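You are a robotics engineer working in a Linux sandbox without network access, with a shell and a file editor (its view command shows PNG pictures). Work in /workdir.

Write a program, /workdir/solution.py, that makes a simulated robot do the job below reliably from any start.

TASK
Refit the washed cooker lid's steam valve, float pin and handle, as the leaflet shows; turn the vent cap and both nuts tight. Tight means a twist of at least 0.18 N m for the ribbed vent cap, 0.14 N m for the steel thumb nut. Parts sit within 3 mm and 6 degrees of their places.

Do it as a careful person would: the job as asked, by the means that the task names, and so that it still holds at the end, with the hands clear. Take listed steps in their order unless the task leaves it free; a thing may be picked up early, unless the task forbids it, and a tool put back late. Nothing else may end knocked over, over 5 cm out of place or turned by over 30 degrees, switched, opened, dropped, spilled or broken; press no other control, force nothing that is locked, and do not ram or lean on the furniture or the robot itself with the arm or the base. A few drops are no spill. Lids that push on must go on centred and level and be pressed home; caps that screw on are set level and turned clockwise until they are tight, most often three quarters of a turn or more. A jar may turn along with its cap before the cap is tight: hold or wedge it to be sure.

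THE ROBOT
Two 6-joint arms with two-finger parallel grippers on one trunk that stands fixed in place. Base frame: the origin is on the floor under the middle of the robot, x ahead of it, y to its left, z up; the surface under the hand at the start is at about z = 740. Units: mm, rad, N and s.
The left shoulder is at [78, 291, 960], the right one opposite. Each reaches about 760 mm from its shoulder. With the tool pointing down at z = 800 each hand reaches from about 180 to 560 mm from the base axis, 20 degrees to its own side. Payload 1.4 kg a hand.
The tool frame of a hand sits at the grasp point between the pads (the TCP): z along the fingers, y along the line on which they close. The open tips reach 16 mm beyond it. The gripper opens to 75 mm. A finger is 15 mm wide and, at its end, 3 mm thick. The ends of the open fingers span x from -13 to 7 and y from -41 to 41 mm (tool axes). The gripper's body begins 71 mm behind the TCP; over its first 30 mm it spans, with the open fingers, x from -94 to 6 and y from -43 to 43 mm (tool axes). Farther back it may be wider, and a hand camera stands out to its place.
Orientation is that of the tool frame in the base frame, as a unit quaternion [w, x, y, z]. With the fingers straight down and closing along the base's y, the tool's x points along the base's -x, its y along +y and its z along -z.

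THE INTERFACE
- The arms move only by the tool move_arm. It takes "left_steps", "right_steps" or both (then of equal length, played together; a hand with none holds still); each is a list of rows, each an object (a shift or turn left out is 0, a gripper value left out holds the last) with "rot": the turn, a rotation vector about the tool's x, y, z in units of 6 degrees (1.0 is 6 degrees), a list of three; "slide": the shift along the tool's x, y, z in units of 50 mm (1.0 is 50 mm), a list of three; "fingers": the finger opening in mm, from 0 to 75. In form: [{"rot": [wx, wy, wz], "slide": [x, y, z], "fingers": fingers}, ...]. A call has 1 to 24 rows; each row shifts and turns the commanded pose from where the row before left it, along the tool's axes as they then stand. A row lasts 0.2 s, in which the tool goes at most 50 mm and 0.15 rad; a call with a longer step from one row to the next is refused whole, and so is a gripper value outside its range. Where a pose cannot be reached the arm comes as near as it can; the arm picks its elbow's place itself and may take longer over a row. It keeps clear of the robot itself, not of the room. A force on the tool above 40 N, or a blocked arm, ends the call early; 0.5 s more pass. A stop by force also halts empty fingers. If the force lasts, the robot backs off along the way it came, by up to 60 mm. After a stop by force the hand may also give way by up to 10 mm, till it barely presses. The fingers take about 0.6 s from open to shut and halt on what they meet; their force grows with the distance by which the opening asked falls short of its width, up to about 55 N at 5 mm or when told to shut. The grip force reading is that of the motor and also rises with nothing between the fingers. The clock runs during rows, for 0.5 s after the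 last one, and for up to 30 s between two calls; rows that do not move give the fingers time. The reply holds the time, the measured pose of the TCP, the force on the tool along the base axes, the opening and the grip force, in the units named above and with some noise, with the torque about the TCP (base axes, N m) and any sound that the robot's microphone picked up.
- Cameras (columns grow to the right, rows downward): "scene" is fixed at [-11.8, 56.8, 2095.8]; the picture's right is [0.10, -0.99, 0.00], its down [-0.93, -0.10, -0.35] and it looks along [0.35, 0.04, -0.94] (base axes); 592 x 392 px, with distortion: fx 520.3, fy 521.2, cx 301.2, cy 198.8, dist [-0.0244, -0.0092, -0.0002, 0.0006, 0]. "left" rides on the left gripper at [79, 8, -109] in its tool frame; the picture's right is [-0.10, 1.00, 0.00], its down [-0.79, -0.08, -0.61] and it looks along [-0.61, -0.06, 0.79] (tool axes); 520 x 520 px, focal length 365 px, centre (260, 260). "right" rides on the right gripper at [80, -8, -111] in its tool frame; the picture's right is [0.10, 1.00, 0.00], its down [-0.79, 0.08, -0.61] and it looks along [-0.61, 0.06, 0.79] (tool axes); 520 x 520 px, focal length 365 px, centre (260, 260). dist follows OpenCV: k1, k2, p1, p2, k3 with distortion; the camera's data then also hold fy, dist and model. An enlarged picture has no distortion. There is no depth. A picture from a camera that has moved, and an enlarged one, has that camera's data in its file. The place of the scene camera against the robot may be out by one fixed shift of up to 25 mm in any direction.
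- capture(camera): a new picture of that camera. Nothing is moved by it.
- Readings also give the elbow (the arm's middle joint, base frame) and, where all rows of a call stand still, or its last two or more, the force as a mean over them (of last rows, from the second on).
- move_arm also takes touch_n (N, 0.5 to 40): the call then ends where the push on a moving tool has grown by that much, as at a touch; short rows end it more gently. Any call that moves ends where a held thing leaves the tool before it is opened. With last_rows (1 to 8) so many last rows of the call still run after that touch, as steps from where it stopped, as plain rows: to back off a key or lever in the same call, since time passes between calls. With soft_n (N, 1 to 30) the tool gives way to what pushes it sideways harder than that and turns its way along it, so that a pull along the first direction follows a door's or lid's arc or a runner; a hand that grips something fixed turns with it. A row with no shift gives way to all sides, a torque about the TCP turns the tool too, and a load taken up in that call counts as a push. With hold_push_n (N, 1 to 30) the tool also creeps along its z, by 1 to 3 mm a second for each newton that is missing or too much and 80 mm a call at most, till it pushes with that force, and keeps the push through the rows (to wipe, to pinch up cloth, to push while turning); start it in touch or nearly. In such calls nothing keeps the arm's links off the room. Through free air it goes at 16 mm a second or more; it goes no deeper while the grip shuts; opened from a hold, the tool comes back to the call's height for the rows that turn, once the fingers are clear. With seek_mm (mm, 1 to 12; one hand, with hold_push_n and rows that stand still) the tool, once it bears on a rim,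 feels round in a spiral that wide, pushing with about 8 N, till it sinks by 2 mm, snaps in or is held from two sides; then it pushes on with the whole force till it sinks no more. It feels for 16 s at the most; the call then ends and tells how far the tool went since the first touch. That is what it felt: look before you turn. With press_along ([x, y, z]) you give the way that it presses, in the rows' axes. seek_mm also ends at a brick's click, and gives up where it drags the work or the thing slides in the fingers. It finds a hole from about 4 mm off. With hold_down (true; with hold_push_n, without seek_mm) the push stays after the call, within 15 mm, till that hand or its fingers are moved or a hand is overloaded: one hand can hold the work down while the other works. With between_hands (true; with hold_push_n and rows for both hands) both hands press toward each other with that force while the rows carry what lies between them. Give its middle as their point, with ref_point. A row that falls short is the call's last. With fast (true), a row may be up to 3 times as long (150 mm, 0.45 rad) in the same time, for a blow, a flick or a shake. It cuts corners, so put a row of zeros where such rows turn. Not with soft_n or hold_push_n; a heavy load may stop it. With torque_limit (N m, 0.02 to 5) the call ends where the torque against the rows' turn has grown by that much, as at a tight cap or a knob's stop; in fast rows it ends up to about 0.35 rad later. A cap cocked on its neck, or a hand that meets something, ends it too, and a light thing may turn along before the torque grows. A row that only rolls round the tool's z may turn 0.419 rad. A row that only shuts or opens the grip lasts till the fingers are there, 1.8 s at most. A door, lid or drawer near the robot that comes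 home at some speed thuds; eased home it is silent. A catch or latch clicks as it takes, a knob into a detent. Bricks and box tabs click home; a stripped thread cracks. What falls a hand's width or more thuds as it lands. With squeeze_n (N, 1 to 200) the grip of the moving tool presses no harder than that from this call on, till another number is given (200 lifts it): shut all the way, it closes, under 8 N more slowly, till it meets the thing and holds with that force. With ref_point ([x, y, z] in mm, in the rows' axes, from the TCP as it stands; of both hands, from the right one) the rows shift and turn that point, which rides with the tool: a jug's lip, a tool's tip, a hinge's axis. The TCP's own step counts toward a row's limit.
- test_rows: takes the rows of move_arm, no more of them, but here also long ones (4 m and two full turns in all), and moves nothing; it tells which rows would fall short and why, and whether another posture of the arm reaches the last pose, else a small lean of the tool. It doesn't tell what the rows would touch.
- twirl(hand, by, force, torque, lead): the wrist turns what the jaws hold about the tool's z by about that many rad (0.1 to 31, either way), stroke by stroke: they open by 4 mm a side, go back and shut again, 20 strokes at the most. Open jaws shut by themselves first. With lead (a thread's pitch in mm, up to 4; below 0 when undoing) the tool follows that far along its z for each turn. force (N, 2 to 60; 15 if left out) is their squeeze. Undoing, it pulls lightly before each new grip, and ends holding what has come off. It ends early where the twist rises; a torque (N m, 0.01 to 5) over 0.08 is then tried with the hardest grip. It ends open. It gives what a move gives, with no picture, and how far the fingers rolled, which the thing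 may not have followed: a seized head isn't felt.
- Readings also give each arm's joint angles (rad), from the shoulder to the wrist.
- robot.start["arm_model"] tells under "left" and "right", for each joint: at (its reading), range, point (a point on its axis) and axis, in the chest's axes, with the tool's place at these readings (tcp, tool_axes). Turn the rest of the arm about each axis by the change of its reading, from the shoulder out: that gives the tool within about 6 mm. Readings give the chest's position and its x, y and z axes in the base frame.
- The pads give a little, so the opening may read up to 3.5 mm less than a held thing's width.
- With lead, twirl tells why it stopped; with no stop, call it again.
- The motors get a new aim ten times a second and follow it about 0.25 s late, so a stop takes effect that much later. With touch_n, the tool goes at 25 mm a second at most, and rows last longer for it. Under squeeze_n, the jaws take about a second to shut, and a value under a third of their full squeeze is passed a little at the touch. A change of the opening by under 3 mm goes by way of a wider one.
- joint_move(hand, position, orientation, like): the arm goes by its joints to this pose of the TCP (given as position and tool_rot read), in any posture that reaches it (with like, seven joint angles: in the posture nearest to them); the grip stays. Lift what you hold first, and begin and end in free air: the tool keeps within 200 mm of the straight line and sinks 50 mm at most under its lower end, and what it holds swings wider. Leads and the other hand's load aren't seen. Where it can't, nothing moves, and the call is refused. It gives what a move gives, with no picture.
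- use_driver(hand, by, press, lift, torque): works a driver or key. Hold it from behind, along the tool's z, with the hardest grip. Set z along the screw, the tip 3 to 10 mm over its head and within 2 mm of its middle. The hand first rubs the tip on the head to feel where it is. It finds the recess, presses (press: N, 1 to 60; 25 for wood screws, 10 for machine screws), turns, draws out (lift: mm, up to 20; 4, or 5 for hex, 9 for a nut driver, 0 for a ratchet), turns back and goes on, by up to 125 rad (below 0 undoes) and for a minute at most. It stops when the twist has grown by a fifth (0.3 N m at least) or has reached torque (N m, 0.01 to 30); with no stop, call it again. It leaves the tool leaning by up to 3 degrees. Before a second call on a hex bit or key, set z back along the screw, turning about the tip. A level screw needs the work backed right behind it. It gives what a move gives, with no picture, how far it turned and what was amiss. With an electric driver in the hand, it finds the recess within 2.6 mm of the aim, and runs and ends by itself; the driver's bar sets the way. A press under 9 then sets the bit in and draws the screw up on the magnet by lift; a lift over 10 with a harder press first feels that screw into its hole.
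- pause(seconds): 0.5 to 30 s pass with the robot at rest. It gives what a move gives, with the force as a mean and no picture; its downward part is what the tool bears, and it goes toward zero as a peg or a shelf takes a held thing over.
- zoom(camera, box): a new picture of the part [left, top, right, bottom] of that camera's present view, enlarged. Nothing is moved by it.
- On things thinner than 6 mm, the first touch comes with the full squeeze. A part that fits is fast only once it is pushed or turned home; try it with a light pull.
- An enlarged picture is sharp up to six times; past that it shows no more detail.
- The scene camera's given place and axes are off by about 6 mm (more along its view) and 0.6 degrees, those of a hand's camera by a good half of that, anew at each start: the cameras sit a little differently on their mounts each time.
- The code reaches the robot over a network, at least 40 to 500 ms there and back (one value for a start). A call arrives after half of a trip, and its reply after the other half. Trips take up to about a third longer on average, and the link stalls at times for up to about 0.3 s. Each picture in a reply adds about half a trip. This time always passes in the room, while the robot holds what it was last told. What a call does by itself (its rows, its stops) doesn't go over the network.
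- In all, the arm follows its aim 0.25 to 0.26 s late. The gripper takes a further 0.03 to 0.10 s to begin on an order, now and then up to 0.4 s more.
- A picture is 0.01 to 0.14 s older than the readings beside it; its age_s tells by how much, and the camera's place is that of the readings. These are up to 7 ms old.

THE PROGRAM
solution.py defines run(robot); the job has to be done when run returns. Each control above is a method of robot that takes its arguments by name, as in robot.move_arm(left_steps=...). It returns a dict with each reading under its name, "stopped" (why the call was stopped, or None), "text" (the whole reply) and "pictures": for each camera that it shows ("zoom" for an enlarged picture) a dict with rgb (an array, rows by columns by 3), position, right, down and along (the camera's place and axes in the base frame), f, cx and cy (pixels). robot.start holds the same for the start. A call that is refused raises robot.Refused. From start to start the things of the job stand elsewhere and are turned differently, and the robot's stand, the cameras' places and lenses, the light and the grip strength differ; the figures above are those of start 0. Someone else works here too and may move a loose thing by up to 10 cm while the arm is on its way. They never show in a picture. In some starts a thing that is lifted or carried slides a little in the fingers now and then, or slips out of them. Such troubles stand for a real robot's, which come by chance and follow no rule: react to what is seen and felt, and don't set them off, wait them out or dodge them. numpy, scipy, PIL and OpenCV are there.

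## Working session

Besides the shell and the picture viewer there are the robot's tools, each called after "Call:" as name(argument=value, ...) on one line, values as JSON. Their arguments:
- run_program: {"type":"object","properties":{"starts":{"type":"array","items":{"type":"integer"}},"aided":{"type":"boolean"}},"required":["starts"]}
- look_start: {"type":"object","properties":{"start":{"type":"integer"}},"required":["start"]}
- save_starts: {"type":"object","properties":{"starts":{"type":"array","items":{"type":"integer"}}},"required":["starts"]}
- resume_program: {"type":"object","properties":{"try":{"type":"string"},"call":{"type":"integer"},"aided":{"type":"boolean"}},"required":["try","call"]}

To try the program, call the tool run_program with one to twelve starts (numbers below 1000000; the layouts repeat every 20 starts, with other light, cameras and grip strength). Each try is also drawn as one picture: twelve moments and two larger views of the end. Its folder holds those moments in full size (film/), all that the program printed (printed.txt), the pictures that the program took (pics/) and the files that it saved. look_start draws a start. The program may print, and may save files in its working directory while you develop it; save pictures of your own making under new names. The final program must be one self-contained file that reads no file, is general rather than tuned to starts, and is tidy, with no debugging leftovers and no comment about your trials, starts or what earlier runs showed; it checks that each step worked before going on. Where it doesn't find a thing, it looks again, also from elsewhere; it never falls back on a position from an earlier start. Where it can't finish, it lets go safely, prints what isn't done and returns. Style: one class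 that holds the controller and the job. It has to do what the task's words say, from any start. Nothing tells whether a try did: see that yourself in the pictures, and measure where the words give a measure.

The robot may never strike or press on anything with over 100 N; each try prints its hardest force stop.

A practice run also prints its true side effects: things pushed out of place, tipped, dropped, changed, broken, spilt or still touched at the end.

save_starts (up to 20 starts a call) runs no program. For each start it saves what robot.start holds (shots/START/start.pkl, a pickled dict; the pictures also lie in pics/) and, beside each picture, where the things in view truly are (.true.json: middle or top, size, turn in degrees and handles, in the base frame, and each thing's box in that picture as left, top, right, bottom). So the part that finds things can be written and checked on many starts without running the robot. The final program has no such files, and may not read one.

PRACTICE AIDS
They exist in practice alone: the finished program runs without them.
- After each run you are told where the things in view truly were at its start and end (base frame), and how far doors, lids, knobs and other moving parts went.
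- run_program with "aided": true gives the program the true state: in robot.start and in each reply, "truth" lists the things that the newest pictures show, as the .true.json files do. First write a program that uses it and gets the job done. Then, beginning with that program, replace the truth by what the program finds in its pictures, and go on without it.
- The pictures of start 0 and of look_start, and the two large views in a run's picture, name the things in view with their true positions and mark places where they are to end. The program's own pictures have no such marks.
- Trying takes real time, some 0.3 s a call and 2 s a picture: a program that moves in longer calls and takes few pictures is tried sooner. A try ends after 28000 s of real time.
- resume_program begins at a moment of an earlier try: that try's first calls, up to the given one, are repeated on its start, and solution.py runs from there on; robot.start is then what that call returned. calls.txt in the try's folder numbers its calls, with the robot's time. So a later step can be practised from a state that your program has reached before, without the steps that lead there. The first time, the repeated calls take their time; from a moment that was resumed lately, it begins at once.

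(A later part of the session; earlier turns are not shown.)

```bash
cd /workdir; cat src/30_see.py src/40_room.py
```

```text
    # Pictures, and fitting figures to their edges.

    @staticmethod
    def camera_pose(picture):
        return frame(np.array([picture['right'], picture['down'], picture['along']]).T, picture['position'])

    def shoot(self, arm, point, span):
        if point is None:
            return self.robot.capture(camera=arm.name)['pictures'][arm.name]
        lens, spot = arm.lens, apply(inv(self.tool(arm) @ arm.eye_error @ arm.mount), point)[0]
        half = float(np.clip(lens.f * span / 2 / max(spot[Z], 1), lens.size / 12, lens.size / 2))
        u, v = np.clip(lens.centre + lens.f * spot[:2] / max(spot[Z], 1), half, lens.size - half).tolist()
        return self.robot.zoom(camera=arm.name, box=[u - half, v - half, u + half, v + half])['pictures']['zoom']

    def look(self, arm, point=None, span=0.0):
        """A picture from the hand at rest: its whole view, or span mm round a point, enlarged."""
        for _ in range(4):
            picture, tool = self.shoot(arm, point, span), self.tool(arm)
            if norm((arm.read @ arm.mount)[:3, 3] - picture['position']) < 2.2:
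                break
            self.log('  moving', (arm.read @ arm.mount)[:3, 3] - picture['position'])
            self.take(self.robot.pause(seconds=0.7))
        view = Record(rgb=picture['rgb'], f=picture['f'], centre=np.array([picture['cx'], picture['cy']]) - 0.5,
                      pose=tool @ arm.eye_error @ arm.mount, tool=tool, joints=arm.joints, opening=arm.opening, maps={})
        view.mask = self.gripper_mask(view)
        return view

    @staticmethod
    def pixels(view, points):
        seen = apply(inv(view.pose), points)
        return view.centre + view.f * seen[:, :2] / np.maximum(seen[:, 2:], 1)

    def gripper_mask(self, view):
        """The part of the picture that the gripper covers."""
        mask = np.zeros(view.rgb.shape[:2], np.uint8)
        hulls = [[(x, y, z) for x in (-96, 8) for y in (-62, 62) for z in (-66, -100)]]
        for side in (1, -1):
            rings = [[(x, side * (view.opening / 2 + y), z) for x in (front, back) for y in (-0.7, thick)]
                     for z, front, back, thick in FINGER]
            hulls += [lower + upper for lower, upper in zip(rings, rings[1:])]
        for hull in hulls:
            corners = np.clip(self.pixels(view, apply(view.tool, hull)), -2e4, 2e4).astype(np.int32)
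            cv2.fillConvexPoly(mask, cv2.convexHull(corners), 1)
        return cv2.dilate(mask, np.ones((7, 7), np.uint8)) > 0

    @staticmethod
    def hidden(shape, points, eye):
        """Which points the figure hides from the eye; all in the figure's frame."""
        rays, covered = unit(eye - points) + 1e-12, np.zeros(len(points), bool)

        def passage(low, high):
            a, b = (low - points) / rays, (high - points) / rays
            return np.maximum(np.minimum(a, b).max(axis=1), 0), np.maximum(a, b).min(axis=1)

        for box in shape.blocks:
            core = box.half - 0.3 * box.bevel - 0.2
            enter, leave = passage(box.pose[:3, 3] - core, box.pose[:3, 3] + core)
            covered |= leave > enter
        if shape.ball:
            nearest = -(points * rays).sum(axis=1)
            covered |= (nearest > 0) & (norm(points + nearest[:, None] * rays, axis=1) < shape.ball - 0.2)
        for lathe in shape.lathes:
            radius, top = lathe.profile[:, :2].max(axis=0)
            enter, leave = passage(lathe.origin + (-radius, -radius, lathe.floor), lathe.origin + (radius, radius, top))
            i = np.flatnonzero((leave > enter) & ~covered)
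            way = enter[i, None] + (leave - enter)[i, None] * np.linspace(0, 1, 40)
            probes = points[i, None] + way[..., None] * rays[i, None] - lathe.origin
            row = np.clip((probes[..., Z] - lathe.floor) * 10 + 0.5, 0, lathe.section.shape[0] - 1)
            column = np.minimum(np.hypot(probes[..., X], probes[..., Y]) * 10 + 0.5, lathe.section.shape[1] - 1)
            covered[i] = lathe.section[row.astype(int), column.astype(int)].any(axis=1)
        return covered

    @staticmethod
    def contours(shape, eye):
        """The figure's weighted edge lines, with its silhouette as the eye sees it."""
        lines = list(shape.lines)
        if shape.ball:
            ray, ratio = unit(eye), shape.ball / norm(eye)
            across = unit(np.cross(ray, (0.3, 0.1, 1)))
            circle = arc(0, 0, shape.ball * ratio, shape.ball * np.sqrt(1 - ratio ** 2))
            lines.append((circle @ np.array([across, np.cross(ray, across), ray]), 1))
        for box in shape.blocks:
            middles = box.pose[:3, 3] + BOX_EDGES * (box.half - box.bevel)
            runs = 1 - np.abs(BOX_EDGES)
            normals = unit(np.cross(runs, eye - middles))
            normals *= np.sign((normals * BOX_EDGES).sum(axis=1, keepdims=True))
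            ends = middles + box.bevel * normals + np.multiply.outer((-1, 1), runs * (box.half - box.bevel))
            lines += zip(ends.swapaxes(0, 1), (normals * BOX_EDGES >= 0).all(axis=1))
        for lathe in shape.lathes:
            x, y, z = eye - lathe.origin
            for (r0, z0, _, weight), (r1, z1, _, _) in zip(lathe.profile, lathe.profile[1:]):
                if weight:
                    cosine = (r0 + (r1 - r0) / (z1 - z0) * (z - z0)) / max(np.hypot(x, y), 1e-6)
                    for a in np.arctan2(y, x) + np.arccos(np.clip(cosine, -1, 1)) * np.array([1, -1]):
                        flank = [(r * np.cos(a), r * np.sin(a), height) for r, height in ((r0, z0), (r1, z1))]
                        lines.append((lathe.origin + flank, weight * (abs(cosine) < 1)))
        return lines

    def edge_marks(self, view, shape, pose, gap=5, screens=()):
        """Visible edge points about gap pixels apart: their places, pixels, normals and weights.

        Points that fall together in the picture share their weight.
        """
        eye = apply(inv(pose), view.pose[:3, 3])[0]
        stride = gap * norm(eye) / view.f
        marks = []
        for line, weight in self.contours(shape, eye):
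            if not weight:
                continue
            pieces = np.diff(line, axis=0)
            way = np.r_[0, np.cumsum(norm(pieces, axis=1))]
            count = max(1, round(way[-1] / stride))
            at = (np.arange(count) + 0.5) * way[-1] / count
            i = np.searchsorted(way, at) - 1
            along = unit(pieces[i])
            marks.append(np.column_stack([line[i] + along * (at - way[i])[:, None], along, np.full(count, weight)]))
        marks = np.vstack(marks)
        places = apply(pose, marks[:, :3])
        spots = self.pixels(view, places)
        i = np.flatnonzero(((spots > 3) & (spots < len(view.rgb) - 4)).all(axis=1))
        if view.mask is not None:
            i = i[~view.mask[spots[i, 1].astype(int), spots[i, 0].astype(int)]]
        for screen, at in ((shape, pose), *screens):
            i = i[~self.hidden(screen, apply(inv(at), places[i]), apply(inv(at), view.pose[:3, 3])[0])]
        runs = self.pixels(view, places[i] + 0.1 * stride * marks[i, 3:6] @ pose[:3, :3].T) - spots[i]
        crowding = np.exp(-3.5 * cdist(spots[i], spots[i], 'sqeuclidean') / gap ** 2).sum(axis=1)
        return places[i], spots[i], unit(runs)[:, ::-1] * (1, -1), marks[i, 6] / crowding

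    @staticmethod
    def gradients(view, scale):
        """The picture's colour gradients and edge directions, shrunk by scale."""
        if scale not in view.maps:
            size = len(view.rgb) // scale
            image = np.log(view.rgb[:size * scale, :size * scale].astype(np.float32) + 25)
            image = cv2.GaussianBlur(cv2.resize(image, (size, size), interpolation=cv2.INTER_AREA), (0, 0), 1)
            dx, dy = cv2.Scharr(image, -1, 1, 0, scale=1 / 32), cv2.Scharr(image, -1, 0, 1, scale=1 / 32)
            xx, yy, xy = (dx * dx).mean(axis=2), (dy * dy).mean(axis=2), (dx * dy).mean(axis=2)
            noise = max(0.012 ** 2, 9 * float(np.median(xx + yy)))
            directions = np.dstack([xx - yy, 2 * xy]) / (xx + yy + noise)[..., None]
            view.maps[scale] = Record(dx=dx, dy=dy, noise=noise, directions=directions)
        return view.maps[scale]

    def scan(self, view, shape, pose, reach, scale, screens=()):
        """Slides the outline over the picture by up to reach pixels. Returns the best matches with their poses."""
        places, spots, normals, weights = self.edge_marks(view, shape, pose, 3 * scale, screens)
        if len(weights) < 6:
            return [(-1.0, pose)]
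        n = int(np.ceil(reach / scale))
        directions = np.pad(self.gradients(view, scale).directions, ((n + 1, n + 1), (n + 1, n + 1), (0, 0)))
        votes = np.column_stack([normals[:, 0] ** 2 - normals[:, 1] ** 2, 2 * normals[:, 0] * normals[:, 1]])
        votes = (votes * weights[:, None] / (weights.sum() + 3)).astype(np.float32)
        away = np.linspace(-1, 1, 2 * n + 1, dtype=np.float32) ** 2
        match = -0.05 * (away + away[:, None])
        for (x, y), vote in zip(np.round((spots + 0.5) / scale + 0.5).astype(int), votes):
            match += directions[y:y + 2 * n + 1, x:x + 2 * n + 1] @ vote
        peaks = np.argwhere(match == cv2.dilate(match, np.ones((5, 5), np.uint8)))
        stride = scale * apply(inv(view.pose), places)[:, Z].mean() / view.f
        return [(match[y, x], shift(*view.pose[:3, :2] @ (x - n, y - n) * stride) @ pose)
                for y, x in peaks[np.argsort(-match[tuple(peaks.T)])[:5 if shape.ball else 1]]]

    def nearest_edges(self, view, spots, normals, reach):
        """For each mark, the pixels along its normal to the likeliest edge, and how clear that edge is."""
        scale = max(1, int(reach / 6))
        maps = self.gradients(view, scale)
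        way = np.arange(-reach - scale, reach + scale + 0.01, 0.5 * scale)
        dx = dy = 0
        for aside in (-1.2 * scale, 0, 1.2 * scale):
            probes = (spots + aside * normals[:, ::-1] * (1, -1))[:, None] + way[:, None] * normals[:, None]
            probes = ((probes + 0.5) / scale - 0.5).astype(np.float32)
            dx = dx + cv2.remap(maps.dx, probes, None, cv2.INTER_LINEAR, borderMode=cv2.BORDER_REPLICATE) / 3
            dy = dy + cv2.remap(maps.dy, probes, None, cv2.INTER_LINEAR, borderMode=cv2.BORDER_REPLICATE) / 3
        across = ((dx * normals[:, None, :1] + dy * normals[:, None, 1:]) ** 2).mean(axis=2)
        along = (dx * dx + dy * dy).mean(axis=2) - across
        strength = np.sqrt(across)
        before, here, after = strength[:, :-2], strength[:, 1:-1], strength[:, 2:]
        at = way[1:-1] + 0.25 * scale * (before - after) / np.minimum(before - 2 * here + after, -1e-9)
        clear = (np.maximum(across - 3 * along, 0) / (across + maps.noise / 2))[:, 1:-1]
        clear *= (here > before) & (here >= after)
        rank = clear * (1 + here / (here.max(axis=1, keepdims=True) + 1e-9)) * np.exp(-0.5 * (at / (0.6 * reach)) ** 2)
        best = np.arange(len(spots)), rank.argmax(axis=1)
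        return np.clip(at[best], -2 * reach, 2 * reach), clear[best]

    def refine(self, sights, pose, guess, spread, screens=(), reaches=(12, 8, 5, 3, 2, 2)):
        """Draws a pose onto the edges in (view, figure) pairs, held by a guess with that spread.

        The fit's score is the share of the outline that lies on edges; its evidence also grows with the outline.
        """
        prior = np.diag(1 / np.square(spread))
        for reach in reaches:
            rows = []
            for view, shape in sights:
                places, spots, normals, weights = self.edge_marks(view, shape, pose, 5, screens)
                if len(weights) > 2:
                    seen = apply(inv(view.pose), places)
                    pull = np.column_stack([normals, -(normals * seen[:, :2]).sum(axis=1) / seen[:, Z]])
                    pull = pull * view.f / seen[:, 2:] @ view.pose[:3, :3].T
                    rows.append(np.column_stack([np.cross(places - pose[:3, 3], pull), pull, weights,
                                                 *self.nearest_edges(view, spots, normals, reach)]))
            if not rows:
                return Record(pose=pose, score=0.0, marks=0.0, evidence=-np.inf, certainty=prior)
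            rows = np.vstack(rows)
            slopes, (weights, misses, clear) = rows[:, :6], rows[:, 6:].T
            astray, step = offset(guess, pose), np.zeros(6)
            for width in (0.8, 0.5, 0.35, 0.35):
                trust = weights * clear / (1 + ((misses - slopes @ step) / (width * reach)) ** 2) ** 2 / reach ** 2
                certainty = (slopes * trust[:, None]).T @ slopes + prior
                step = np.linalg.solve(certainty, slopes.T @ (trust * misses) - prior @ astray)
            pose = nudge(pose, step)
        hits = weights * clear * np.exp(-0.5 * ((misses - slopes @ step) / 1.2) ** 2)
        return Record(pose=pose, score=hits.sum() / (weights.sum() + 3), marks=weights.sum(),
                      evidence=(hits - 0.35 * weights).sum(), certainty=certainty)

    def locate(self, view, shape, guesses, spread, tries=1, screens=(), reach=None, keep=2):
        """The best fit of a figure near any of the guessed poses, each also tried turned at random."""
        found = []
        for guess in guesses:
            ray = guess[:3, 3] - view.pose[:3, 3]
            pixels = (reach or 2.5 * max(spread[3:])) * view.f * norm(ray) / (ray @ view.pose[:3, Z]) ** 2
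            scale = int(np.clip(pixels / 25, 2, 5))
            for k in range(tries):
                step = self.random.normal(size=6) * spread * (k > 0)
                step[3:] = unit(ray) * (unit(ray) @ step[3:])
                found += [(*match, guess) for match in self.scan(view, shape, nudge(guess, step), min(pixels, 260), scale, screens)]
        found.sort(key=lambda match: -match[0])
        fits = [self.refine([(view, shape)], pose, guess, spread, screens) for _, pose, guess in found[:20 if shape.ball else keep]]
        return max(fits, key=lambda fit: fit.evidence)

    @staticmethod
    def spread(degrees, mm):
        return np.r_[np.broadcast_to(degrees, 3) * DEG, np.broadcast_to(mm, 3)]

    # The room, as solids to keep clear of.

    def grounds(self):
        """What things lie on: the table, the board, and the lid with its mat and cleats. Each comes with its pose."""
        table, board = TABLE_Z - PLATE_Z, BOARD_Z - PLATE_Z
        work = [block((*BOARD[0], table), (*BOARD[1], board)), block((*-MAT, table), (*MAT, board + 4)),
                block((-98, -34, table), (98, 34, -6)), block((-34, -123, table), (34, 123, -6)),
                block((*-PLATE, table), (*PLATE, 0))]
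        return ([(np.eye(4), block((-500, -2000, 0), (2000, 2000, TABLE_Z)))]
                + [(self.lid, solid) for solid in work if self.lid is not None])

    def things(self, leave_out=None):
        """What stands up from the ground: the robot's trunk, the leaflet, the lid's fittings, the parts."""
        leaflet = block((0, -150, 0), (20, 410, 350))
        leaflet.pose = shift(200, 0, TABLE_Z - PLATE_Z) @ spin(Y, 37 * DEG) @ leaflet.pose
        work = [leaflet, drum(*NECK, 21.5, 0, 16), drum(*GUIDE, 9.5, 0, 13)] + [drum(*place, 3, 0, 18) for place in STUDS]
        work += [drum(x, y, 13, BOARD_Z - PLATE_Z, BOARD_Z - PLATE_Z + height) for x, y, height in HOLDERS]
        return ([(np.eye(4), block((-500, -420, 0), (150, 420, 905)))]
                + [(self.lid, solid) for solid in work if self.lid is not None]
                + [(part.pose, solid) for part in self.parts for solid in part.solids
                   if part.pose is not None and part is not leave_out])

    def missing(self):
        return [part for part in self.parts if part.pose is None and all(arm.held is not part for arm in self.arms)]

    @staticmethod
    def distances(points, solids):
        """From each point to the nearest of the solids; below 0 inside one."""
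        flat = np.ascontiguousarray(points.reshape(-1, 3).T, np.float32)
        nearest, low, high = np.full(flat.shape[1], 105, np.float32), flat.min(axis=1), flat.max(axis=1)
        for pose, solid in solids:
            pose, half = (pose @ solid.pose).astype(np.float32), solid.half.astype(np.float32)
            if norm(np.clip(pose[:3, 3], low, high) - pose[:3, 3]) < norm(half) + 50:
                local = np.abs(pose[:3, :3].T @ (flat - pose[:3, 3:]))
                beyond = (np.array([norm(local[:2], axis=0), local[Z]]) if solid.round else local) - half[:, None]
                nearest = np.minimum(nearest, norm(np.maximum(beyond, 0), axis=0) + np.minimum(beyond.max(axis=0), 0))
        return nearest.reshape(points.shape[:-1])

    def clearance(self, poses, opening, part=None, hold=None, gap=0.0):
        """The room round the hand at each pose. The part is no obstacle; with a hold, it rides along."""
        points = gripper_points(opening, gap)
        if hold is not None:
            points = np.vstack([points, np.pad(apply(hold, part.points[::3]), ((0, 0), (0, 1)))])
        solids = self.grounds() + self.things(part)
        if self.missing():
            solids.append((np.eye(4), block((-500, -2000, 0), (2000, 2000, BOARD_Z + 45))))
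        return np.concatenate([(self.distances(apply(poses[k:k + 150], points[:, :3]), solids) - points[:, 3]).min(axis=1)
                               for k in range(0, len(poses), 150)])

    def ground_under(self, points):
        """The height of the table, board or lid at these places."""
        local = apply(inv(self.lid), points)[:, :2]
        on_board = ((local > BOARD[0]) & (local < BOARD[1])).all(axis=1)
        return np.select([(np.abs(local) < PLATE).all(axis=1), (np.abs(local) < MAT).all(axis=1), on_board],
                         [PLATE_Z, BOARD_Z + 4, BOARD_Z], TABLE_Z)

    @staticmethod
    def resting(part, attitudes, x, y, ground):
        """The part in these attitudes, with its middle over (x, y) and its lowest point on the ground."""
        middle, lowest = apply(attitudes, part.middle)[..., 0, :], apply(attitudes, part.points)[..., Z].min(axis=-1)
        return shift(x - middle[..., X], y - middle[..., Y], ground - lowest) @ attitudes

    def vantages(self, arm, point, distance, headings, tilts, cants=0.0):
        """Poses from which the camera sees the point at that distance, beyond the fingertips."""
        spot = apply(arm.eye_error @ arm.mount, np.multiply.outer(distance, unit(np.array([0, -0.33, 1])))).squeeze()
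        return (shift(*point.T) @ self.pointing(self.bearing(arm, point) + headings, tilts) @ spin(X, cants)
                @ shift(*-spot.T))

    # Calibration.

    def find_lid(self, arm):
        """Looks over the table for the lid, which from then on gives the measure for all places."""
        for x, y, tilt in ((530, 0, 15), (620, 0, 25), (440, 0, 10), (530, 200, 15), (530, -200, 15), (530, 0, 30)):
            self.travel(arm, self.vantages(arm, np.array([x, y, PLATE_Z]), 370, 0.0, tilt * DEG), OPEN)
            view = self.look(arm)
            fit = self.locate(view, LID, [shift(x, y, PLATE_Z)], self.spread((5, 5, 6), 45), 70, reach=250, keep=4)
            fit = self.refine([(view, LID)], fit.pose, fit.pose, self.spread(8, 100))
            if fit.score > 0.55 and fit.marks > 80:
                errors = self.fit_errors(arm, [self.sighting(view, fit)], lid_known=False)
                seen = self.true_pose(arm, view.joints, errors) @ inv(view.tool) @ fit.pose
                self.lid = shift(seen[X, 3], seen[Y, 3], PLATE_Z)
                arm.sightings.append(self.sighting(view, fit))
                arm.errors = self.fit_errors(arm, arm.sightings)
                return
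        raise Setback('the lid is not to be seen')

    def sighting(self, view, fit):
        """What a fit of the lid tells about the arm, weighted by the fit's and the arm's scatter."""
        lever = np.eye(6)
        lever[3:, :3] = np.cross(fit.pose[:3, 3] - view.tool[:3, 3], np.eye(3))
        scatter = inv(fit.certainty) + lever @ np.diag(self.spread(0.12, 0.5) ** 2) @ lever.T
        return Record(joints=view.joints, lid=inv(view.pose) @ fit.pose, weight=inv(np.linalg.cholesky(scatter)))

    def misfit(self, arm, sightings, errors, lid_known=True):
        joints, lids, weights = (np.array([getattr(s, key) for s in sightings]) for key in ('joints', 'lid', 'weight'))
        seen = self.true_pose(arm, joints, errors) @ arm.eye_error @ arm.mount @ lids
        lid = self.lid if lid_known else shift(seen[0, X, 3], seen[0, Y, 3], PLATE_Z)
        return np.einsum('nij,nj->ni', weights, offset(lid, seen))

    def fit_errors(self, arm, sightings, lid_known=True):
        def misses(scaled):
            miss = self.misfit(arm, sightings, scaled * ARM_SPREAD, lid_known).ravel()
            return np.r_[miss / (1 + (miss / 4) ** 2) ** 0.25, scaled]
        return least_squares(misses, arm.errors / ARM_SPREAD).x * ARM_SPREAD

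    def calibrate(self, arm):
        """Learns the arm's errors from views of the lid, and the camera's seat from views of the fingers."""
        self.call_on(arm)
        if self.lid is None:
            self.find_lid(arm)
        views = []
        for attempt in range(18):
            known = len(arm.sightings)
            self.travel(arm, self.fresh_vantage(arm, [view.joints for view in views]), (OPEN, OPEN, 24)[attempt % 3])
            views.append(self.look(arm))
            spread, tries = [(self.spread(4, 30), 70), (self.spread(2, 12), 30), (self.spread(1, 6), 10)][
                (known > 0) + (known > 2)]
            fit = self.locate(views[-1], LID, [self.lid], spread, tries, keep=3)
            fit = self.refine([(views[-1], LID)], fit.pose, fit.pose, self.spread(8, 100), reaches=(5, 3, 2, 2))
            if fit.score > 0.55 and fit.marks > 80:
                arm.sightings.append(self.sighting(views[-1], fit))
                arm.errors = self.fit_errors(arm, arm.sightings)
            agreeing = norm(self.misfit(arm, arm.sightings, arm.errors), axis=1) < 5 if arm.sightings else []
            if sum(agreeing) >= 8:
                arm.sightings = [sighting for sighting, good in zip(arm.sightings, agreeing) if good]
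                self.fit_fingers(arm, views)
                arm.errors = self.fit_errors(arm, arm.sightings)
                return
        raise Setback(f'the {arm.name} arm could not be calibrated')

    def fresh_vantage(self, arm, earlier):
        """A view of the lid in a posture unlike the earlier ones; nearer and bolder once the arm is known."""
        bold = min(1.0, (len(arm.sightings) + 0.5) / 3)
        headings, tilts, cants = self.random.uniform((-70, -25, -20), (70, 22, 20), (200, 3)).T * bold * DEG
        poses = self.vantages(arm, self.lid[:3, 3], 350 - 70 * bold, headings, tilts + 18 * DEG, cants)
        fitness = np.minimum(self.leeway(arm, poses) - 0.1, (self.clearance(poses, OPEN) - 30) / 100)
        joints = self.joints_for(arm, poses) * (1, 1, 1, 1, 1.5, 0.6)
        novelty = norm(joints[:, None] - np.array(earlier) * (1, 1, 1, 1, 1.5, 0.6), axis=2).min(axis=1) if earlier else 0
        return poses[np.argmax(novelty + 20 * np.minimum(fitness, 0))]

    def fit_fingers(self, arm, views):
        views = views + [self.look(arm, apply(self.tool(arm), (0, 0, 0)), arm.opening + 30)]
        sights = [(Record(**{**vars(view), 'pose': arm.mount, 'mask': None}), finger_figure(view.opening))
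                  for view in views]
        spread = self.spread(0.5, 3)
        starts = [self.locate(view, shape, [np.eye(4)], spread, 6) for view, shape in sights[:4]]
        fit = self.refine(sights, max(starts, key=lambda start: start.score).pose, np.eye(4), spread,
                          reaches=(8, 5, 3, 2, 2))
        if fit.score < 0.35:
            raise Setback(f'the {arm.name} fingers are not to be made out')
        arm.eye_error = inv(fit.pose)

    def centre_on_robot(self):
        """Shifts all places so that the two arms' bases are off by as little as can be."""
        away = np.mean([arm.errors[15:17] for arm in self.arms], axis=0)
        self.lid = shift(*-away, 0) @ self.lid
        for arm in self.arms:
            arm.errors[15:17] -= away
```

```bash
cd /workdir; cat src/45_search.py src/50_plan.py
```

```text
    # Finding the parts.

    def search(self):
        """Looks over the table view by view, first round where a part was lost, until none is missing."""
        x, y = grid(np.arange(240, self.lid[X, 3] + 196, 20), self.lid[Y, 3] + np.arange(-400, 621, 20))
        cells = np.column_stack([x, y, np.zeros(len(x))])
        cells[:, Z] = self.ground_under(cells)
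        weights = np.ones(len(cells))
        if self.lost_at is not None:
            weights /= 1 + (norm(cells[:, :2] - self.lost_at[:2], axis=1) / 70) ** 4
        for count in range(30):
            arm, pose = self.next_view(cells, weights)
            self.call_on(arm)
            self.travel(arm, pose, OPEN)
            view = self.look(arm)
            fading = np.where(self.covered(view.pose, cells), 0.1, 1)
            for spot in self.blobs(view, 0.33 if count < 12 else 0.2):
                known = self.things() + (self.grounds()[2:] if self.lost_at is None and count < 12 else [])
                away = norm(cells - spot, axis=1)
                if self.distances(spot[None], known)[0] < 9 or away.min() > 25:
                    continue
                if self.shown(view, spot + arc(0, 0, 0, 20)) < 0.9 or not self.identify(arm, view, spot):
                    fading[away < 60] = np.maximum(fading[away < 60], 0.5)
                if not self.missing():
                    return
            weights *= fading
        names = ', '.join(part.name for part in self.missing())
        for part in self.parts:
            part.pose = part.pose if self.on_seat(part) else None
        raise Setback(f'not to be found: {names}')

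    @staticmethod
    def covered(cameras, cells):
        """Which cells a camera sees well, clear of the fingers."""
        seen = apply(inv(cameras), cells)
        across, down = np.abs(seen[..., X]) / np.maximum(seen[..., Z], 1), seen[..., Y] / np.maximum(seen[..., Z], 1)
        steep = cameras[..., None, Z, 3] - cells[:, Z] > 0.62 * norm(seen, axis=-1)
        return (across < 0.55) & (down > -0.57) & (down < np.where(across < 0.13, 0.03, -0.2)) & (seen[..., Z] < 400) & steep

    def next_view(self, cells, weights):
        """The hand and its pose from which the most weight of cells is seen."""
        options = []
        for arm in self.arms:
            targets = cells[self.random.choice(len(cells), 400, p=weights / weights.sum())]
            distances, headings, tilts = self.random.uniform((250, -45, -15), (370, 45, 40), (400, 3)).T
            poses = self.vantages(arm, targets, distances, headings * DEG, tilts * DEG)
            able = (self.leeway(arm, poses) > 0.08) & (self.clearance(poses, OPEN) > 30)
            gains = able * (self.covered(poses @ arm.eye_error @ arm.mount, cells) @ weights)
            options.append((gains.max() * (1 if arm is self.worker else 0.3), arm, poses[gains.argmax()]))
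        return max(options, key=lambda option: option[0])[1:]

    def blobs(self, view, least):
        """The places in view where edges run all ways, as they do on small things; the clearest first."""
        free = ~cv2.dilate(view.mask.astype(np.uint8), np.ones((9, 9), np.uint8)).astype(bool)
        energy = 0
        for scale, blur in ((1, 5), (2, 6)):
            directions = self.gradients(view, scale).directions * free[::scale, ::scale, None]
            jumble = (cv2.GaussianBlur(norm(directions, axis=2), (0, 0), blur)
                      - norm(cv2.GaussianBlur(directions, (0, 0), blur), axis=2))
            energy = energy + cv2.resize(jumble, free.shape) / 2
        peaks = np.argwhere((energy == cv2.dilate(energy, np.ones((25, 25), np.uint8))) & (energy > least))
        peaks = peaks[((peaks > 12) & (peaks < len(free) - 12)).all(axis=1)]
        for row, column in sorted(peaks, key=lambda peak: -energy[tuple(peak)]):
            ray = view.pose[:3, :3] @ unit(np.r_[(column, row) - view.centre, view.f])
            way = view.pose[:3, 3] + np.arange(100, 500, 2)[:, None] * ray
            near = self.distances(way, self.grounds() + self.things()) < 7
            if near.any() and ray[Z] < -0.55:
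                yield way[near.argmax()]

    def identify(self, arm, wide, spot):
        """Looks closely at a spot, and gives its pose to the missing part that is seen there, if any."""
        finds = self.matches(wide, self.look(arm, spot, 130), spot)
        if finds:
            _, part, pose = max(finds, key=lambda find: find[0])
            if part.pose is None and self.distances(apply(pose, part.middle), self.things())[0] > 4:
                part.pose = pose
                self.log('FOUND', part.name, apply(pose, part.middle)[0], np.round(lean(pose) / DEG))
        return bool(finds)

    def matches(self, wide, close, spot):
        """The kinds of loose part that fit what is seen at the spot, each with its evidence and pose."""
        kinds = {part.kind: part for part in [part for part in self.parts if not self.on_seat(part)] + self.missing()}
        red, shade = self.tint(wide, close, [spot + arc(0, 0, 0, 14)])
        likely, finds = {'red': red > 0.03, 'black': shade < 1.6, 'steel': red < 0.4}, []
        for part in (part for part in kinds.values() if likely[part.colour]):
            view, spread = close if part.round else wide, self.spread(10, 12)
            fit = self.locate(view, part.shape, self.guesses(part, view, spot, 0), spread, reach=part.radius + 5, keep=3)
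            if fit.score > 0.28 * part.clarity:
                guesses = self.guesses(part, view, apply(fit.pose, part.middle)[0], part.radius + 10)
                fit = self.locate(view, part.shape, guesses, spread, reach=0.3 * part.radius + 2, keep=5)
            pose = self.grounded(part, view, fit.pose)
            red, shade = self.tint(wide, view, [apply(fit.pose, hull_points([solid])) for solid in part.solids])
            colour = 'red' if red > 0.2 else 'black' if shade < 1.05 else 'steel'
            shown = self.shown(view, apply(fit.pose, part.points))
            self.note(part, fit, pose, (red, shade, shown))
            if fit.score > 0.68 * part.clarity and shown > 0.7 and pose is not None and colour == part.colour:
                finds.append((fit.evidence / view.f, part, pose))
        return finds

    def guesses(self, part, view, spot, around):
        """The part in all its attitudes, with its middle in line with the spot, on each level found around there."""
        levels = np.unique(self.ground_under(spot + arc(0, 0, 0, around, pieces=8)))
        poses = np.vstack([self.resting(part, part.attitudes, *spot[:2], level) for level in levels])
        ray = (spot - view.pose[:3, 3]) / (spot[Z] - view.pose[Z, 3])
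        return shift(*np.outer((1, 1, 0) * ray, apply(poses, part.middle)[:, 0, Z] - spot[Z])) @ poses

    def shown(self, view, points):
        """The share of these points that the picture shows."""
        columns, rows = np.clip(self.pixels(view, points) + 1, 0, len(view.rgb) + 1).astype(int).T
        return 1 - np.pad(view.mask, 1, constant_values=True)[rows, columns].mean()

    def note(self, part, fit, pose, *a):
        if fit.score > 0.4:
            self.log('  kind', part.name, round(fit.score, 2), round(fit.marks), pose is not None, np.round(a[0], 2), np.round(lean(fit.pose) / DEG), apply(fit.pose, part.middle)[0])

    def tint(self, wide, view, hulls):
        """Within these hulls of points: the share of red, and how light the darker pixels are next to the fingers."""
        inside = np.zeros(view.mask.shape, np.uint8)
        for hull in hulls:
            cv2.fillConvexPoly(inside, cv2.convexHull(np.clip(self.pixels(view, hull), -2e4, 2e4).astype(np.int32)), 1)
        red, green, _ = view.rgb[(inside > 0) & ~view.mask].T + 10.0
        black = np.median(wide.rgb[wide.mask, 1]) + 10
        return ((red > 1.6 * green).mean(), np.percentile(green, 20) / black) if len(red) else (0.0, 0.0)

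    def grounded(self, part, view, pose):
        """Slides a fitted pose along the line of sight onto the ground; None if that lies far off."""
        pose = self.levelled(pose)
        points, ray = apply(pose, part.points), unit(apply(pose, part.middle)[0] - view.pose[:3, 3])
        slides = [(level - points[:, Z].min()) / ray[Z] for level in np.unique(self.ground_under(points))]
        slide = min(slides, key=abs)
        return shift(*slide * ray) @ pose if abs(slide) < 14 else None

    @staticmethod
    def levelled(pose):
        """The pose without its slant, if that is slight."""
        return nudge(pose, np.r_[np.cross(pose[:3, Z], (0, 0, 1)), 0, 0, 0]) if lean(pose) < 3.5 * DEG else pose

    def lose(self, part, place, why):
        part.pose, self.lost_at = None, place[:3, 3]
        raise Setback(f'the {part.name} {why}')

    # Planning: which hand takes a part how, and whether it must be set down on the way.

    def ratings(self, arm, part, tools, widths, gap, least=0.7):
        """How well the hand can come to these poses and grip there, its fingers open by a gap on each side."""
        leeway, room = np.full((2, *tools.shape[:-2]), -np.inf)
        down = tools[..., Z, Z] < -0.25
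        leeway[down] = np.minimum(self.leeway(arm, tools[down]), self.leeway(arm, shift(0, 0, 35) @ tools[down]) + 0.05)
        for width in np.unique(widths):
            able = (leeway > 0) & (widths == width)
            room[able] = np.inf
            for back, shut in ((0, gap), (25, 0)):
                if able.any():
                    left = self.clearance(self.backed(tools[able], back), width + 2 * gap, part, gap=shut)
                    room[able] = np.minimum(room[able], left)
                    able &= room > least
        rating = 1.2 * np.sqrt(np.clip(leeway / 0.25, 0, 1)) + np.minimum(room, 3) / 3 - 2.2
        rating -= 3 * np.maximum(tools[..., Z, Z] + 0.62, 0)
        return np.where(room > least, rating - 0.15 * np.abs(self.joints_for(arm, tools)[..., 5]), -np.inf)

    def station(self, part, poses, costs, gap=4):
        """Poses of the part that serve alike, with each hand's best one and its rating for each grasp."""
        tools = poses @ part.grasps[:, None]
        ratings = np.array([self.ratings(arm, part, tools, part.widths[:, None], gap) for arm in self.arms]) - costs
        return Record(poses=poses, costs=costs, best=ratings.argmax(axis=2), rating=ratings.max(axis=2))

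    def departure(self, part, pose):
        """The station where the part is taken up; a tight fit of the open fingers counts less."""
        wide, narrow = (self.station(part, pose @ part.likenesses, cost, gap) for gap, cost in ((7, 0), (4, 0.6)))
        roomy = wide.rating > narrow.rating
        return Record(poses=wide.poses, best=np.where(roomy, wide.best, narrow.best), gap=np.where(roomy, 7, 4),
                      rating=np.maximum(wide.rating, narrow.rating))

    def landings(self, part, attitude, spot):
        """The poses from which the part comes to rest in this attitude when let go, and the cost of their slant."""
        attitudes = (attitude @ part.likenesses[:, None] @ part.leans).reshape(-1, 4, 4)
        return self.resting(part, attitudes, *spot), 2 * np.tile(lean(part.leans), len(part.likenesses))

    def seatings(self, part):
        """The poses in which the hand may leave the part on its seat, and the cost of their slant."""
        turned = (part.likenesses[:, None] @ part.slants).reshape(-1, 4, 4)
        return (shift(0, 0, max(1, part.rest - 2)) @ self.lid @ part.seat @ turned,
                12 * np.tile(lean(part.slants), len(part.likenesses)))

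    def link(self, part, start, end):
        """The best move of the part from one station to another."""
        values = start.rating + end.rating + part.merits
        hand, grasp = best = np.unravel_index(values.argmax(), values.shape)
        return Record(value=values[best], arm=self.arms[hand], width=part.widths[grasp], gap=start.gap[best], end=end,
                      grasp=part.likenesses[start.best[best]] @ part.grasps[grasp], final=False)

    def free_spots(self, part, count):
        """Flat, free places near the robot where the part can be set down."""
        x, y = grid(np.arange(320, 620, 20), np.arange(-360, 440, 20))
        size = np.hypot(*part.points[:, :2].T).max()
        spots = np.column_stack([x, y, np.zeros(len(x))])
        spots[:, Z] = self.ground_under(spots)
        around = spots[:, None] + arc(0, 0, 0, size + 12, pieces=12)
        flat = (self.ground_under(around.reshape(-1, 3)).reshape(len(spots), -1) == spots[:, 2:]).all(axis=1)
        room = self.distances(spots + (0, 0, 8), self.things(part) + self.grounds()[2:]) - size
        costs = np.hypot(x - 365, 0.3 * y) + 4 * np.maximum(45 - room, 0) + 1e4 * (~flat | (room < 12))
        chosen = []
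        for _ in range(count):
            chosen.append(spots[costs.argmin()])
            costs = costs + 1e3 * (norm(spots - chosen[-1], axis=1) < 130)
        return chosen

    def plan(self, part):
        """The first move on the best way of the part to its seat."""
        start = self.departure(part, part.pose)
        seat = self.station(part, *self.seatings(part))
        direct = self.link(part, start, seat)
        direct.final = True
        if direct.value > -2.3:
            return direct
        attitudes = turns(Z, 0, 1 if part.round else 180, 30)
        if part.round and lean(part.pose) > 45 * DEG:
            attitudes = np.vstack([attitudes, turns(Z, 0, 360, 30) @ spin(Y, np.pi / 2)])
        stops = [(attitude, spot) for spot in self.free_spots(part, 3 if len(attitudes) < 7 else 2) for attitude in attitudes]
        arrivals = [self.station(part, *self.landings(part, *stop)) for stop in stops]
        departures = [self.departure(part, self.resting(part, attitude, *spot)) for attitude, spot in stops]
        onward = np.array([self.link(part, departure, seat).value for departure in departures])
        between = np.array([[self.link(part, departure, arrival).value for arrival in arrivals] for departure in departures])
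        for _ in range(3):
            onward = np.maximum(onward, (between + onward).max(axis=1) - 1)
        moves = [self.link(part, start, arrival) for arrival in arrivals]
        values = [move.value + rest - 1 for move, rest in zip(moves, onward)]
        if max(values) > direct.value:
            return moves[int(np.argmax(values))]
        if not np.isfinite(direct.value):
            self.lose(part, part.pose, 'lies where no hand can take it')
        return direct
```

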